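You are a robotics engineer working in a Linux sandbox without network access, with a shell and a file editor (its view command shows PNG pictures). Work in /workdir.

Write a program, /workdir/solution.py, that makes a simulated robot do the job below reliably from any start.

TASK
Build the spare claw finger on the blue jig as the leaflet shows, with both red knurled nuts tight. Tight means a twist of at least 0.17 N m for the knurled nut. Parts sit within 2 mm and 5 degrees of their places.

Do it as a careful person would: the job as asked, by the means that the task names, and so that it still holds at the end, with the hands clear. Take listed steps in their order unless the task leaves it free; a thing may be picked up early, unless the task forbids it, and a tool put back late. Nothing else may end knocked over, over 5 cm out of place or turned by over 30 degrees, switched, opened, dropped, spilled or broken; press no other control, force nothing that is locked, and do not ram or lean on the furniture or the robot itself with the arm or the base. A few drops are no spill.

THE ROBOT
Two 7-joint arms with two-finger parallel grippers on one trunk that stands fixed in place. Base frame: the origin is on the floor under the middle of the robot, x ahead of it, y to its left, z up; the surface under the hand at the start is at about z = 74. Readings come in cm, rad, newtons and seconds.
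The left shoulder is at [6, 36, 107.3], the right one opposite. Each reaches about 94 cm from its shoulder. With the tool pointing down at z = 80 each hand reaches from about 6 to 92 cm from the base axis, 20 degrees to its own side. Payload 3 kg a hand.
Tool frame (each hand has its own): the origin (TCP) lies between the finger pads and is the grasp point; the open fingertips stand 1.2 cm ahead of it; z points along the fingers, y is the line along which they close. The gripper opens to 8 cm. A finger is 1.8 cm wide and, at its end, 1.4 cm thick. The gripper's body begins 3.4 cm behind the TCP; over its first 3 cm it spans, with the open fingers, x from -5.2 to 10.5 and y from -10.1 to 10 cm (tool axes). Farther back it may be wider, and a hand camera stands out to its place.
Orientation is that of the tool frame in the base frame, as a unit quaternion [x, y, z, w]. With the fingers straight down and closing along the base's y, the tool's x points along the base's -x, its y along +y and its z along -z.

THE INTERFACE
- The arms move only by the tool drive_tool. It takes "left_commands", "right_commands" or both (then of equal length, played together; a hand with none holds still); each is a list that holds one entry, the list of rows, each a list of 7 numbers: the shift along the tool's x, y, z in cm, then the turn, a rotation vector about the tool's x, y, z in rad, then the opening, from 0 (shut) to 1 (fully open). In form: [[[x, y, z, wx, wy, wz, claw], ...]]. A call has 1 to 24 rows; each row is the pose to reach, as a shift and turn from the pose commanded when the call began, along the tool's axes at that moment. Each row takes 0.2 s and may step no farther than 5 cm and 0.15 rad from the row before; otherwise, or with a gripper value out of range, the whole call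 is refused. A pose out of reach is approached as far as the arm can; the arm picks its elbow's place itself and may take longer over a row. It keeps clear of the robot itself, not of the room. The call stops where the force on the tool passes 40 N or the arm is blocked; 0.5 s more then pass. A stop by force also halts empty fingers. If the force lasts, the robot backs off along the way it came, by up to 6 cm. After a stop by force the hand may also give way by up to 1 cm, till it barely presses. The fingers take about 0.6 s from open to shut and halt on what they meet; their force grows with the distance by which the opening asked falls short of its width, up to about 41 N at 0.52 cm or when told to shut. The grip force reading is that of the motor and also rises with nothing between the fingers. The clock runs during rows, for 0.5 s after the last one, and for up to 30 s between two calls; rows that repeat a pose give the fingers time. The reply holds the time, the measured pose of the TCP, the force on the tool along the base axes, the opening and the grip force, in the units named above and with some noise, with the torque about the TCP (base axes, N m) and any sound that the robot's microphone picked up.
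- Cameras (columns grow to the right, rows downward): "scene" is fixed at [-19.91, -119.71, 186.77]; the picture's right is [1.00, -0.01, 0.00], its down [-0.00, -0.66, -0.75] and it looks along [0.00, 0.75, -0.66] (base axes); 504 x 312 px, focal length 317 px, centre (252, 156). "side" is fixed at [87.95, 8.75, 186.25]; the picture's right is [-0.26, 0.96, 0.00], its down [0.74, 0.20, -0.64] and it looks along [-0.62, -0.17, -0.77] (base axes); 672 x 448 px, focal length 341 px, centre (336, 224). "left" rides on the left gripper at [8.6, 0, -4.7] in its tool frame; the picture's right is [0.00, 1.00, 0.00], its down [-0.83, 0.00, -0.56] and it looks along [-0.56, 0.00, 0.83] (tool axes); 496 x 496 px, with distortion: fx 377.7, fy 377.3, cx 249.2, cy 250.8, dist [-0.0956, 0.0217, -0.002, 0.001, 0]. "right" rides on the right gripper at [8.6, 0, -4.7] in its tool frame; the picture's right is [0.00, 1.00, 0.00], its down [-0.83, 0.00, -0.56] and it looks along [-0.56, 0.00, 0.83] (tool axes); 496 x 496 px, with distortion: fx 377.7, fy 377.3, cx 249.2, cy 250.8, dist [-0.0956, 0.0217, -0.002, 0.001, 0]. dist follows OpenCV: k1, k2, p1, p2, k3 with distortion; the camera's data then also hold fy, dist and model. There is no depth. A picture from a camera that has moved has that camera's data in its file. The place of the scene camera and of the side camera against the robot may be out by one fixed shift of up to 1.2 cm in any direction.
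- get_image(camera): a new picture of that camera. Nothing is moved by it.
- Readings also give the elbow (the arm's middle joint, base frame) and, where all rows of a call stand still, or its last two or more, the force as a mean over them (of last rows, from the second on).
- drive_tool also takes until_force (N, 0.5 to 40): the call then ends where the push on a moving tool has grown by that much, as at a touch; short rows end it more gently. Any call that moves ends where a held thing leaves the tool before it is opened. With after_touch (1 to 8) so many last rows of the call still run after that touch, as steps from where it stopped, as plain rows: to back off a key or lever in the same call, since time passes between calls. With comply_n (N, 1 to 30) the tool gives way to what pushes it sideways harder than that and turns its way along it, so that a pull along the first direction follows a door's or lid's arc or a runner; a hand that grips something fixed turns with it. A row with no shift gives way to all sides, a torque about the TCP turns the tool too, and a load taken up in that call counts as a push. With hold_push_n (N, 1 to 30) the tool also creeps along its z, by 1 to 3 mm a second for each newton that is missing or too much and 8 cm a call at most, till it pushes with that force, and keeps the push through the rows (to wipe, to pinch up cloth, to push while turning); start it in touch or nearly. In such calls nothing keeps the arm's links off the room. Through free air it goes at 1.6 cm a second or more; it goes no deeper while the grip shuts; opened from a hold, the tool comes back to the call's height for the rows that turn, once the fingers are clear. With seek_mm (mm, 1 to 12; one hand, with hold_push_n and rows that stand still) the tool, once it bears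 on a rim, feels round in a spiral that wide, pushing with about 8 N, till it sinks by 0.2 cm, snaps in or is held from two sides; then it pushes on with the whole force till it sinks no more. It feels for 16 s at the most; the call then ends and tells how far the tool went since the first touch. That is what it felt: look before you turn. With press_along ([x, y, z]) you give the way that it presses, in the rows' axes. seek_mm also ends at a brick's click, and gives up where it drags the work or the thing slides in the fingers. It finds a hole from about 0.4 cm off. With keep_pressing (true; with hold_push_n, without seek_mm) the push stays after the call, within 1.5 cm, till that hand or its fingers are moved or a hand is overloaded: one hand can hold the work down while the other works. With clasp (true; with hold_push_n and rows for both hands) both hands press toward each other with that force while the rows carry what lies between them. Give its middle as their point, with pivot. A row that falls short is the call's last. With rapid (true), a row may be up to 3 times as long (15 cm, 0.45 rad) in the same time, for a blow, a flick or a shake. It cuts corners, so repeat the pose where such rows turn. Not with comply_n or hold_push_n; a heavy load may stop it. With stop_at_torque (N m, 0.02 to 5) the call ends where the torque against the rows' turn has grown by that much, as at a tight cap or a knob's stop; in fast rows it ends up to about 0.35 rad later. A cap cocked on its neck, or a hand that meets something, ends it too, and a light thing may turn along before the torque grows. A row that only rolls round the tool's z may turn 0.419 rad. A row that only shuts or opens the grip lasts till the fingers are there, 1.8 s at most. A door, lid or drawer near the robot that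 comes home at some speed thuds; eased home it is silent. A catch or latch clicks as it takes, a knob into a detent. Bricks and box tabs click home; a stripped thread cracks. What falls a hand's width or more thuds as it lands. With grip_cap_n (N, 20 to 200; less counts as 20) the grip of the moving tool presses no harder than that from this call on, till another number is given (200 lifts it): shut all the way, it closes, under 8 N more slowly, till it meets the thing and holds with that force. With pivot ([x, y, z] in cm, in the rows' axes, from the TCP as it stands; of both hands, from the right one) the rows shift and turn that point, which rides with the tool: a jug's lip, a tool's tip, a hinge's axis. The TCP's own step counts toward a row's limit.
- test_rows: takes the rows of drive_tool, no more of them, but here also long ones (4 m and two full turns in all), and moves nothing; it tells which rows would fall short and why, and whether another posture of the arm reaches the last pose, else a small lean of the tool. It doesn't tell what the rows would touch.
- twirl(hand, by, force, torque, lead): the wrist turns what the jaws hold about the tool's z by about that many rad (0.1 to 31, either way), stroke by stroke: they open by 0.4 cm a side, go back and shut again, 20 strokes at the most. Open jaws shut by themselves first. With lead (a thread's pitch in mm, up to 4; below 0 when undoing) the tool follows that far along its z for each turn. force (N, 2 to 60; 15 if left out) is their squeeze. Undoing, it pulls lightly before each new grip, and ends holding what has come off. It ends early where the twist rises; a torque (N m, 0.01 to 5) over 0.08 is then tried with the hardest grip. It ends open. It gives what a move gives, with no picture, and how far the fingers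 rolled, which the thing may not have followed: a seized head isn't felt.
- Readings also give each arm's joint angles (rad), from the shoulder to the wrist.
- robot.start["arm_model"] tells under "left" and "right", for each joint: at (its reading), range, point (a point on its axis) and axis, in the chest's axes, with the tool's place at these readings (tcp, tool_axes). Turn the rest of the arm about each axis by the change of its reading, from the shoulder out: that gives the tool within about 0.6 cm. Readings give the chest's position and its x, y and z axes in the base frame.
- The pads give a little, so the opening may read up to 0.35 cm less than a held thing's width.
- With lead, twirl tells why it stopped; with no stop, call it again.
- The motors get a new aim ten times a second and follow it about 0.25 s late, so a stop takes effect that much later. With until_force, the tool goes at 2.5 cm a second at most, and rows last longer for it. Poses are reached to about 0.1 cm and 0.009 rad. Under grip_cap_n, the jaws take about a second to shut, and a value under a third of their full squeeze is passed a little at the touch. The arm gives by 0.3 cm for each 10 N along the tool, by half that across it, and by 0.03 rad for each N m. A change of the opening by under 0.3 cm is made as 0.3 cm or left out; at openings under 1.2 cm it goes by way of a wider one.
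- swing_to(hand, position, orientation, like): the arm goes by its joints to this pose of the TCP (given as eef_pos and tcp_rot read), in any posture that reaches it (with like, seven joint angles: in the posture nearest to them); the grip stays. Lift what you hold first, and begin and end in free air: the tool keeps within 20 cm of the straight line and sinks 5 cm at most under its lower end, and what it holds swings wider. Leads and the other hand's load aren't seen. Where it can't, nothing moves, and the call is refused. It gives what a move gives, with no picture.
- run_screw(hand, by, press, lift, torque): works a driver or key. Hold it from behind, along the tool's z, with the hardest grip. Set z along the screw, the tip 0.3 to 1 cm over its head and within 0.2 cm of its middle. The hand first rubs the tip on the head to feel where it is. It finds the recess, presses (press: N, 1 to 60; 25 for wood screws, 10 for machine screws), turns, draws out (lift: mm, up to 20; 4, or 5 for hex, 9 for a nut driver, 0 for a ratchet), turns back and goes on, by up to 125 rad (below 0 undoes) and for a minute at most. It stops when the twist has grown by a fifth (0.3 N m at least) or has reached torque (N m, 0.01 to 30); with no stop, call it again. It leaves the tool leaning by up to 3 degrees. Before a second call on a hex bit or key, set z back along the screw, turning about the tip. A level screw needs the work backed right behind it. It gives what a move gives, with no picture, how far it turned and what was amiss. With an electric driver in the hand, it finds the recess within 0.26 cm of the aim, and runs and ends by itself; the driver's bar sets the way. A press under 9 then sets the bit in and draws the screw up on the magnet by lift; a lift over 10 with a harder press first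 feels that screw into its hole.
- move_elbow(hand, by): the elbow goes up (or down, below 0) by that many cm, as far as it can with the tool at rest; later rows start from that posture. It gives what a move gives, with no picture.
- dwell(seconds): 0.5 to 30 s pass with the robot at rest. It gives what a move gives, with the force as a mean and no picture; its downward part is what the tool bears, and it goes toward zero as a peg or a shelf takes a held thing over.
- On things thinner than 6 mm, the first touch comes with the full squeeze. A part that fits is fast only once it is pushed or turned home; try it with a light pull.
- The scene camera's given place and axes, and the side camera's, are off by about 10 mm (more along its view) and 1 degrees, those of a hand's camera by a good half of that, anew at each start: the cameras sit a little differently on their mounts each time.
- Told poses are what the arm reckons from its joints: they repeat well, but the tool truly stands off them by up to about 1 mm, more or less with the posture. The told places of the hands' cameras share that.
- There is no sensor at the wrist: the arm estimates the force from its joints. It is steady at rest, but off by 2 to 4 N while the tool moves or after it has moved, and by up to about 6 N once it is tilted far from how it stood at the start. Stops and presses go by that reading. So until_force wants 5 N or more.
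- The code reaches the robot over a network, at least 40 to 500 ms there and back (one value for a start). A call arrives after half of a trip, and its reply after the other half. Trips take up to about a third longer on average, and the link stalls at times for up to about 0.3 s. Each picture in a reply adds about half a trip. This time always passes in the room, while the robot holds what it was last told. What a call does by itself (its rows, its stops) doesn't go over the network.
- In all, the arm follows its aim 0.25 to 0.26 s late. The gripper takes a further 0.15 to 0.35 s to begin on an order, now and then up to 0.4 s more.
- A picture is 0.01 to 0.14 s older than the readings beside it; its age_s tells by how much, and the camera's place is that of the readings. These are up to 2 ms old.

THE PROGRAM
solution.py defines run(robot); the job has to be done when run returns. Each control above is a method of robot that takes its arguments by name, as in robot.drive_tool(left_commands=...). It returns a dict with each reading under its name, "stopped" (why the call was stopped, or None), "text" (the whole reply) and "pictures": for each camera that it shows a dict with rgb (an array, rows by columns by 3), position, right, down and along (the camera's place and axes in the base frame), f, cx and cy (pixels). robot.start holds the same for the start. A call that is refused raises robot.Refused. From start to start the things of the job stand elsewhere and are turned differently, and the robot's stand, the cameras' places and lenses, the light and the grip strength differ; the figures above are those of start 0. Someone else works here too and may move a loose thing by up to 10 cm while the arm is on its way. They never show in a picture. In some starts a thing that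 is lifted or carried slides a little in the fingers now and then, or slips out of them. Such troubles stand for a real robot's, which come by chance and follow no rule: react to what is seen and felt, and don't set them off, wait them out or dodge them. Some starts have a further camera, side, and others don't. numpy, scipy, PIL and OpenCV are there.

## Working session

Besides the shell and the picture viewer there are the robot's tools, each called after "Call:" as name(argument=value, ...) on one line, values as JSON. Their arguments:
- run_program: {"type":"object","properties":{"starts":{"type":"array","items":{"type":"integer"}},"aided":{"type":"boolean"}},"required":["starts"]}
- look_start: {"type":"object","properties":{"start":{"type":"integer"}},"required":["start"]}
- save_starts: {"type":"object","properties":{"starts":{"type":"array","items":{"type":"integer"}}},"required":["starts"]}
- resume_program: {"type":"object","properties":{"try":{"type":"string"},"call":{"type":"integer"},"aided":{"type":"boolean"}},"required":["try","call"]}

Start 0 reads:
t: 0.0
left_eef_pos: [48.32, 4.4, 101.9]
left_tcp_rot: [0.0, 1.0, 0.0, 0.0]
left_contact_force: [0.0, 0.0, 0.0]
left_moment: [0.0, 0.0, 0.0]
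left_width: 7.99
left_finger_force: 0.0
left_joint angles: [0.492, 0.002, 0.15, 2.21, 0.0, 0.932, 0.642]
left_elbow: [12.6, 31.0, 138.9]
right_eef_pos: [54.22, -36.99, 104.96]
right_tcp_rot: [0.0, 1.0, 0.0, 0.0]
right_contact_force: [0.0, 0.0, 0.0]
right_moment: [0.0, 0.0, 0.0]
right_width: 7.99
right_finger_force: 0.0
right_joint angles: [-0.03, -0.169, 0.009, 2.321, 0.002, 0.99, -0.021]
right_elbow: [8.79, -36.01, 139.8]
chest position: [-0.01, -0.01, 107.3]
chest axes: [[1.0, 0.0, 0.0], [0.0, 1.0, 0.0], [0.0, 0.0, 1.0]]
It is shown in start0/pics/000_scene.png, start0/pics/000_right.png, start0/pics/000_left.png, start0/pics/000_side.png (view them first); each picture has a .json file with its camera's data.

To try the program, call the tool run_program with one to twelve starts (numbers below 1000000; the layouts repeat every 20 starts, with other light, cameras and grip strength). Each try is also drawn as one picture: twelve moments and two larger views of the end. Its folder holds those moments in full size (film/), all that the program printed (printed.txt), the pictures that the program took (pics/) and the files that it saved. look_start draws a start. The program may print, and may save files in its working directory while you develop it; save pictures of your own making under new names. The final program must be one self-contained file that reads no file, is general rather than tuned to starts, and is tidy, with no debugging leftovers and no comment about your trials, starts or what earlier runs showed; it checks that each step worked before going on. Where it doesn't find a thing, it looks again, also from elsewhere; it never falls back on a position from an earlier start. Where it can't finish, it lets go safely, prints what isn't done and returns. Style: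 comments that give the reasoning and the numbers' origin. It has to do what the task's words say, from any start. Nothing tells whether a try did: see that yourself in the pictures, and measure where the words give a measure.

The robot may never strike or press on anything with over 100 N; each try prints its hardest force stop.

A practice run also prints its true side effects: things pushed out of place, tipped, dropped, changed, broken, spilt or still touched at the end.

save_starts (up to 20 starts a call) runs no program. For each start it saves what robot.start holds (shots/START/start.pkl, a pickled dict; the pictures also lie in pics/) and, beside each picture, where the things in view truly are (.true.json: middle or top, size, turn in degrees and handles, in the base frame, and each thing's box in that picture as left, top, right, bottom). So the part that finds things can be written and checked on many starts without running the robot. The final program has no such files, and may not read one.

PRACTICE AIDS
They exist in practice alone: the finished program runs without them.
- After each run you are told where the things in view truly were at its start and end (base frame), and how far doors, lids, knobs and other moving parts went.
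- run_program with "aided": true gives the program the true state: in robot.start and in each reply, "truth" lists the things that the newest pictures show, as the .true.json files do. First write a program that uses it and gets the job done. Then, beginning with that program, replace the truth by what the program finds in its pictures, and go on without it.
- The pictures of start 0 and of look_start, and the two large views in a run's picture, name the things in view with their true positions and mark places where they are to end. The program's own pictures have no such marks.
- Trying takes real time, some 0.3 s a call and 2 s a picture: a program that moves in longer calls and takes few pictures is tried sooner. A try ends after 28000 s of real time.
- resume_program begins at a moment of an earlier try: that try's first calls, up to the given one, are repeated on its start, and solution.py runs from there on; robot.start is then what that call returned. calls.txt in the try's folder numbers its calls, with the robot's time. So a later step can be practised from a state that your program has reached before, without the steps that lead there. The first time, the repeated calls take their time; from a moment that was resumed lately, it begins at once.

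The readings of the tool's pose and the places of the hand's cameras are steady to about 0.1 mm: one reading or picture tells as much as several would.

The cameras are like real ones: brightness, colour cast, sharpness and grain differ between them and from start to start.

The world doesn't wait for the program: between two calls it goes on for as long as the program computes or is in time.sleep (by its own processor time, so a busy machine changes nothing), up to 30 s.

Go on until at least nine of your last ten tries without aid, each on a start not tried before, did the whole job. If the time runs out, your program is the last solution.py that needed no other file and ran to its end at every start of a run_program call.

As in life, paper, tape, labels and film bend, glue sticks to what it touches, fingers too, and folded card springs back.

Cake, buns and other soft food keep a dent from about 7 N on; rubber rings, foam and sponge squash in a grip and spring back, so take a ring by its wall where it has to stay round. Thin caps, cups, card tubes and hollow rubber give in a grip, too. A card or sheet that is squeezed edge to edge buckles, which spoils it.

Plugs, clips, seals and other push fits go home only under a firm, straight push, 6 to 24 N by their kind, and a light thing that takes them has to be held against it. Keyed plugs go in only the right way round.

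```bash
cd /workdir; ls -laR . | head -50; for f in start0/pics/*.json; do echo $f; cat $f; echo; done; nproc; free -g; python3 -c "import cv2, scipy, numpy; print(cv2.__version__, scipy.__version__, numpy.__version__)"; pip list 2>/dev/null
```

```text
.:
total 16
drwxr-xr-x  4 agent agent 4096 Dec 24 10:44 .
drwxr-xr-x 22 root  root  4096 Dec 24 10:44 ..
drwxr-xr-x  2 agent agent 4096 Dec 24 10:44 pics
drwxr-xr-x  3 agent agent 4096 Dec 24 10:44 start0

./pics:
total 8
drwxr-xr-x 2 agent agent 4096 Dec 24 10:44 .
drwxr-xr-x 4 agent agent 4096 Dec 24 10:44 ..

./start0:
total 12
drwxr-xr-x 3 agent agent 4096 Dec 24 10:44 .
drwxr-xr-x 4 agent agent 4096 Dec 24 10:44 ..
drwxr-xr-x 2 agent agent 4096 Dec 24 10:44 pics

./start0/pics:
total 1536
drwxr-xr-x 2 agent agent   4096 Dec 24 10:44 .
drwxr-xr-x 3 agent agent   4096 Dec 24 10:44 ..
-rw-r--r-- 1 agent agent    268 Jan  1  1970 000_left.json
-rw-r--r-- 1 agent agent 393976 Jan  1  1970 000_left.png
-rw-r--r-- 1 agent agent    269 Jan  1  1970 000_right.json
-rw-r--r-- 1 agent agent 345303 Jan  1  1970 000_right.png
-rw-r--r-- 1 agent agent    194 Jan  1  1970 000_scene.json
-rw-r--r-- 1 agent agent 275991 Jan  1  1970 000_scene.png
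-rw-r--r-- 1 agent agent    194 Jan  1  1970 000_side.json
-rw-r--r-- 1 agent agent 523629 Jan  1  1970 000_side.png
start0/pics/000_left.json
{"position": [39.75, 4.35, 106.68], "right": [0.0004, 1.0, 0.0001], "down": [0.827, -0.0004, 0.5621], "along": [0.5621, -0.0001, -0.827], "f": 377.7, "cx": 249.2, "cy": 250.8, "fy": 377.3, "dist": [-0.0956, 0.0217, -0.002, 0.001, 0], "model": "radial", "age_s": 0.027}
start0/pics/000_right.json
{"position": [45.67, -37.0, 109.69], "right": [0.0007, 1.0, 0.0002], "down": [0.827, -0.0007, 0.5622], "along": [0.5622, -0.0002, -0.827], "f": 377.7, "cx": 249.2, "cy": 250.8, "fy": 377.3, "dist": [-0.0956, 0.0217, -0.002, 0.001, 0], "model": "radial", "age_s": 0.033}
start0/pics/000_scene.json
{"position": [-19.91, -119.71, 186.77], "right": [1.0, -0.0064, 0.0], "down": [-0.0042, -0.6603, -0.751], "along": [0.0048, 0.751, -0.6603], "f": 317.2, "cx": 252.0, "cy": 156.0, "age_s": 0.055}
start0/pics/000_side.json
{"position": [87.95, 8.75, 186.25], "right": [-0.263, 0.9648, 0.0], "down": [0.7424, 0.2024, -0.6386], "along": [-0.6161, -0.1679, -0.7695], "f": 340.9, "cx": 336.0, "cy": 224.0, "age_s": 0.068}
2
               total        used        free      shared  buff/cache   available
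Mem:               3           0           3           0           0           3
Swap:              0           0           0
4.12.0 1.16.1 2.3.5
```

View /workdir/start0/pics/000_scene.png

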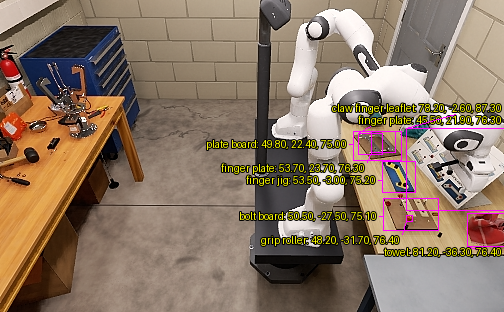

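View /workdir/start0/pics/000_right.png

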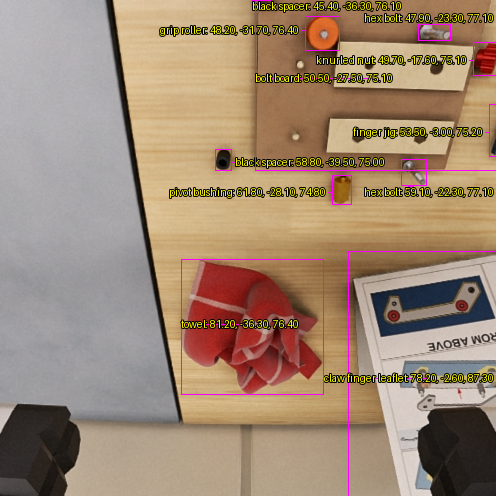

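View /workdir/start0/pics/000_left.png

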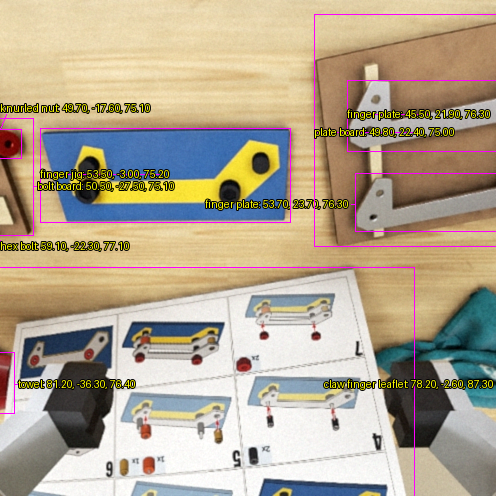

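View /workdir/start0/pics/000_side.png

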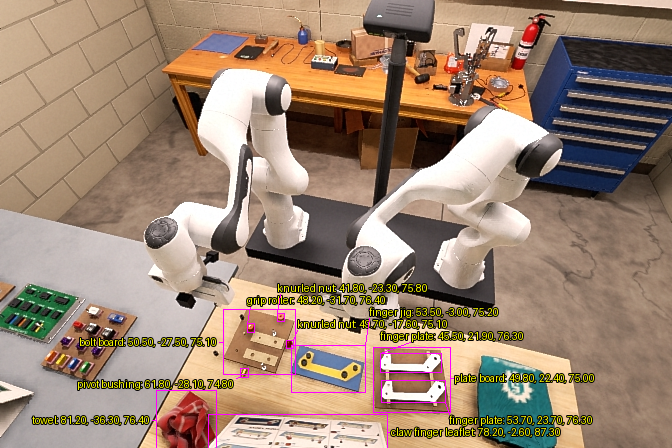

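Call:
save_starts(starts=[0,1,2,3,4,5,6,7,8,9,10,11,12,13,14,15,16,17,18,19])

```text
shots/0: start.pkl, pics/000_scene.true.json, pics/000_right.true.json, pics/000_left.true.json, pics/000_side.true.json
shots/1: start.pkl, pics/000_scene.true.json, pics/000_right.true.json, pics/000_left.true.json, pics/000_side.true.json
shots/2: start.pkl, pics/000_scene.true.json, pics/000_right.true.json, pics/000_left.true.json, pics/000_side.true.json
shots/3: start.pkl, pics/000_scene.true.json, pics/000_right.true.json, pics/000_left.true.json, pics/000_side.true.json
shots/4: start.pkl, pics/000_scene.true.json, pics/000_right.true.json, pics/000_left.true.json, pics/000_side.true.json
shots/5: start.pkl, pics/000_scene.true.json, pics/000_right.true.json, pics/000_left.true.json, pics/000_side.true.json
shots/6: start.pkl, pics/000_scene.true.json, pics/000_right.true.json, pics/000_left.true.json, pics/000_side.true.json
shots/7: start.pkl, pics/000_scene.true.json, pics/000_right.true.json, pics/000_left.true.json, pics/000_side.true.json
shots/8: start.pkl, pics/000_scene.true.json, pics/000_right.true.json, pics/000_left.true.json, pics/000_side.true.json
shots/9: start.pkl, pics/000_scene.true.json, pics/000_right.true.json, pics/000_left.true.json, pics/000_side.true.json
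shots/10: start.pkl, pics/000_scene.true.json, pics/000_right.true.json, pics/000_left.true.json, pics/000_side.true.json
shots/11: start.pkl, pics/000_scene.true.json, pics/000_right.true.json, pics/000_left.true.json, pics/000_side.true.json
shots/12: start.pkl, pics/000_scene.true.json, pics/000_right.true.json, pics/000_left.true.json, pics/000_side.true.json
shots/13: start.pkl, pics/000_scene.true.json, pics/000_right.true.json, pics/000_left.true.json, pics/000_side.true.json
shots/14: start.pkl, pics/000_scene.true.json, pics/000_right.true.json, pics/000_left.true.json, pics/000_side.true.json
shots/15: start.pkl, pics/000_scene.true.json, pics/000_right.true.json, pics/000_left.true.json, pics/000_side.true.json
shots/16: start.pkl, pics/000_scene.true.json, pics/000_right.true.json, pics/000_left.true.json, pics/000_side.true.json
shots/17: start.pkl, pics/000_scene.true.json, pics/000_right.true.json, pics/000_left.true.json, pics/000_side.true.json
shots/18: start.pkl, pics/000_scene.true.json, pics/000_right.true.json, pics/000_left.true.json, pics/000_side.true.json
shots/19: start.pkl, pics/000_scene.true.json, pics/000_right.true.json, pics/000_left.true.json, pics/000_side.true.json
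```

```bash
cd /workdir; ls -R shots/0; cat shots/0/pics/000_side.true.json; echo; python3 -c "
import pickle
d=pickle.load(open('shots/0/start.pkl','rb'))
for k,v in d.items():
    if k=='pictures':
        for c,p in v.items(): print(c,{a:(b if a!='rgb' else b.shape) for a,b in p.items()})
    else: print(k,repr(v))
"
```

```text
shots/0:
pics
start.pkl

shots/0/pics:
000_left.json
000_left.png
000_left.true.json
000_right.json
000_right.png
000_right.true.json
000_scene.json
000_scene.png
000_scene.true.json
000_side.json
000_side.png
000_side.true.json
{"time_s": 0.0, "things": [{"name": "hex bolt", "centre": [47.9, -23.3, 77.1], "size": [1.0, 1.2, 4.0], "yaw": 118.0, "tilt": 0, "foot_top_z": [75.1, 79.1]}, {"name": "finger plate", "centre": [45.5, 21.9, 76.3], "size": [19.2, 5.8, 0.4], "yaw": -77.0, "tilt": 0, "foot_top_z": [76.1, 76.5], "box": [380, 353, 441, 372]}, {"name": "black spacer", "centre": [58.8, -39.5, 75.0], "size": [1.3, 1.3, 2.0], "yaw": -78.0, "tilt": 0, "foot_top_z": [74.0, 76.0]}, {"name": "hex bolt", "centre": [59.1, -22.3, 77.1], "size": [1.0, 1.2, 4.0], "yaw": -26.0, "tilt": 0, "foot_top_z": [75.1, 79.1]}, {"name": "finger plate", "centre": [53.7, 23.7, 76.3], "size": [19.2, 5.8, 0.4], "yaw": -77.0, "tilt": 0, "foot_top_z": [76.1, 76.5], "box": [381, 380, 445, 402]}, {"name": "black spacer", "centre": [45.4, -36.3, 76.1], "size": [1.3, 1.3, 2.0], "yaw": 79.0, "tilt": 0, "foot_top_z": [75.1, 77.1]}, {"name": "pivot bushing", "centre": [61.8, -28.1, 74.8], "size": [1.6, 1.6, 2.7], "yaw": 90.0, "tilt": 90, "foot_top_z": [73.7, 75.9], "box": [240, 368, 248, 377]}, {"name": "grip roller", "centre": [48.2, -31.7, 76.4], "size": [2.2, 2.2, 2.7], "yaw": -8.0, "tilt": 0, "foot_top_z": [75.1, 77.8], "box": [247, 323, 254, 332]}, {"name": "knurled nut",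 "centre": [41.8, -23.3, 75.8], "size": [2.3, 2.3, 1.5], "yaw": -43.0, "tilt": 0, "foot_top_z": [75.1, 76.6], "box": [277, 313, 284, 321]}, {"name": "knurled nut", "centre": [49.7, -17.6, 75.1], "size": [2.3, 2.3, 1.5], "yaw": -14.0, "tilt": 55, "foot_top_z": [73.4, 76.7], "box": [286, 340, 293, 348]}, {"name": "finger jig", "centre": [53.5, -3.0, 75.2], "size": [22.0, 9.0, 2.4], "yaw": -90.0, "tilt": 0, "foot_top_z": [74.0, 76.4], "box": [291, 345, 365, 392]}, {"name": "bolt board", "centre": [50.5, -27.5, 75.1], "size": [18.0, 18.0, 2.3], "yaw": -90.0, "tilt": 0, "foot_top_z": [74.0, 76.3], "box": [223, 309, 295, 374]}, {"name": "plate board", "centre": [49.8, 22.4, 75.0], "size": [22.0, 18.0, 2.1], "yaw": -77.0, "tilt": 0, "foot_top_z": [74.0, 76.1], "box": [373, 347, 450, 412]}, {"name": "claw finger leaflet", "centre": [78.2, -2.6, 87.3], "size": [42.0, 19.3, 26.5], "yaw": -78.0, "tilt": 0, "foot_top_z": [74.0, 100.5], "box": [208, 414, 387, 448]}, {"name": "towel", "centre": [81.2, -36.3, 76.4], "corners": [[70.8, -42.6, 74.1], [79.5, -45.0, 76.4], [90.9, -37.1, 77.5], [87.9, -27.0, 74.1]], "top_z": 81.4, "own_corners": [[86.3, -37.2, 74.1], [89.1, -29.0, 76.4], [85.7, -29.7, 76.6], [70.8, -42.6, 74.1]], "lies_open": 0.22, "box": [156, 390, 216, 448]}]}
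stopped None
text 't: 0.0\nleft_eef_pos: [48.32, 4.4, 101.9]\nleft_tcp_rot: [0.0, 1.0, 0.0, 0.0]\nleft_contact_force: [0.0, 0.0, 0.0]\nleft_moment: [0.0, 0.0, 0.0]\nleft_width: 7.99\nleft_finger_force: 0.0\nleft_joint angles: [0.492, 0.002, 0.15, 2.21, 0.0, 0.932, 0.642]\nleft_elbow: [12.6, 31.0, 138.9]\nright_eef_pos: [54.22, -36.99, 104.96]\nright_tcp_rot: [0.0, 1.0, 0.0, 0.0]\nright_contact_force: [0.0, 0.0, 0.0]\nright_moment: [0.0, 0.0, 0.0]\nright_width: 7.99\nright_finger_force: 0.0\nright_joint angles: [-0.03, -0.169, 0.009, 2.321, 0.002, 0.99, -0.021]\nright_elbow: [8.79, -36.01, 139.8]\nchest position: [-0.01, -0.01, 107.3]\nchest axes: [[1.0, 0.0, 0.0], [0.0, 1.0, 0.0], [0.0, 0.0, 1.0]]'
t 0.0
left_eef_pos [48.32, 4.4, 101.9]
left_tcp_rot [0.0, 1.0, 0.0, 0.0]
left_contact_force [0.0, 0.0, 0.0]
left_moment [0.0, 0.0, 0.0]
left_width 7.99
left_finger_force 0.0
left_joint angles [0.492, 0.002, 0.15, 2.21, 0.0, 0.932, 0.642]
left_elbow [12.6, 31.0, 138.9]
right_eef_pos [54.22, -36.99, 104.96]
right_tcp_rot [0.0, 1.0, 0.0, 0.0]
right_contact_force [0.0, 0.0, 0.0]
right_moment [0.0, 0.0, 0.0]
right_width 7.99
right_finger_force 0.0
right_joint angles [-0.03, -0.169, 0.009, 2.321, 0.002, 0.99, -0.021]
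right_elbow [8.79, -36.01, 139.8]
chest position [-0.01, -0.01, 107.3]
chest axes [[1.0, 0.0, 0.0], [0.0, 1.0, 0.0], [0.0, 0.0, 1.0]]
scene {'position': array([ -19.91, -119.71,  186.77]), 'right': array([ 1.    , -0.0064,  0.    ]), 'down': array([-0.0042, -0.6603, -0.751 ]), 'along': array([ 0.0048,  0.751 , -0.6603]), 'f': 317.2, 'cx': 252.0, 'cy': 156.0, 'age_s': 0.055, 'rgb': (312, 504, 3)}
right {'position': array([ 45.67, -37.  , 109.69]), 'right': array([7.e-04, 1.e+00, 2.e-04]), 'down': array([ 8.270e-01, -7.000e-04,  5.622e-01]), 'along': array([ 5.622e-01, -2.000e-04, -8.270e-01]), 'f': 377.7, 'cx': 249.2, 'cy': 250.8, 'fy': 377.3, 'dist': array([-0.0956,  0.0217, -0.002 ,  0.001 ,  0.    ]), 'model': 'radial', 'age_s': 0.033, 'rgb': (496, 496, 3)}
left {'position': array([ 39.75,   4.35, 106.68]), 'right': array([4.e-04, 1.e+00, 1.e-04]), 'down': array([ 8.270e-01, -4.000e-04,  5.621e-01]), 'along': array([ 5.621e-01, -1.000e-04, -8.270e-01]), 'f': 377.7, 'cx': 249.2, 'cy': 250.8, 'fy': 377.3, 'dist': array([-0.0956,  0.0217, -0.002 ,  0.001 ,  0.    ]), 'model': 'radial', 'age_s': 0.027, 'rgb': (496, 496, 3)}
side {'position': array([ 87.95,   8.75, 186.25]), 'right': array([-0.263 ,  0.9648,  0.    ]), 'down': array([ 0.7424,  0.2024, -0.6386]), 'along': array([-0.6161, -0.1679, -0.7695]), 'f': 340.9, 'cx': 336.0, 'cy': 224.0, 'age_s': 0.068, 'rgb': (448, 672, 3)}
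arm_model {'left': {'at': [0.49166, 0.00087, 0.14992, 2.20959, -0.00035, 0.93131, 0.64176], 'range': [[-2.86234, 2.86234], [-1.72788, 1.72788], [-2.86234, 2.86234], [0.10472, 3.03687], [-2.86234, 2.86234], [-0.57596, 3.12414], [-3.64774, 2.07694]], 'point': [[6.0, 36.0, 0.0], [6.0, 36.0, 0.0], [6.02, 35.99, 31.6], [12.63, 31.05, 31.59], [41.26, 9.66, 15.29], [41.26, 9.66, 15.29], [48.31, 4.39, 4.59]], 'axis': [[0.0, 0.0, -1.0], [0.4721, 0.8815, 0.0], [-0.0008, 0.0004, -1.0], [0.5986, 0.8011, -0.0001], [-0.6427, 0.4803, 0.5969], [0.5987, 0.801, 0.0001], [0.0, -0.0002, 1.0]], 'slides': [False, False, False, False, False, False, False], 'tcp': [48.31, 4.39, -5.41], 'tool_axes': [[-1.0, 0.0002, 0.0], [0.0002, 1.0, 0.0002], [0.0, 0.0002, -1.0]]}, 'right': {'at': [-0.0295, -0.16965, 0.00873, 2.32111, 0.00227, 0.9903, -0.02164], 'range': [[-2.86234, 2.86234], [-1.72788, 1.72788], [-2.86234, 2.86234], [0.10472, 3.03687], [-2.86234, 2.86234], [-0.57596, 3.12414], [-3.64774, 2.07694]], 'point': [[6.0, -36.0, 0.0], [6.0, -36.0, 0.0], [0.67, -35.84, 31.15], [8.8, -36.01, 32.54], [45.42, -36.8, 18.37], [45.42, -36.8, 18.37], [54.22, -36.99, 7.67]], 'axis': [[0.0, 0.0, 1.0], [0.0295, 0.9996, 0.0], [-0.1687, 0.005, 0.9857], [0.0209, 0.9998, -0.0015], [0.8359, -0.0183, -0.5486], [0.0221, 0.9998, 0.0004], [-0.0001, 0.0004, -1.0]], 'slides': [False, False, False, False, False, False, False], 'tcp': [54.22, -36.98, -2.33], 'tool_axes': [[-1.0, 0.0006, 0.0001], [0.0006, 1.0, 0.0004], [-0.0001, 0.0004, -1.0]]}}
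```

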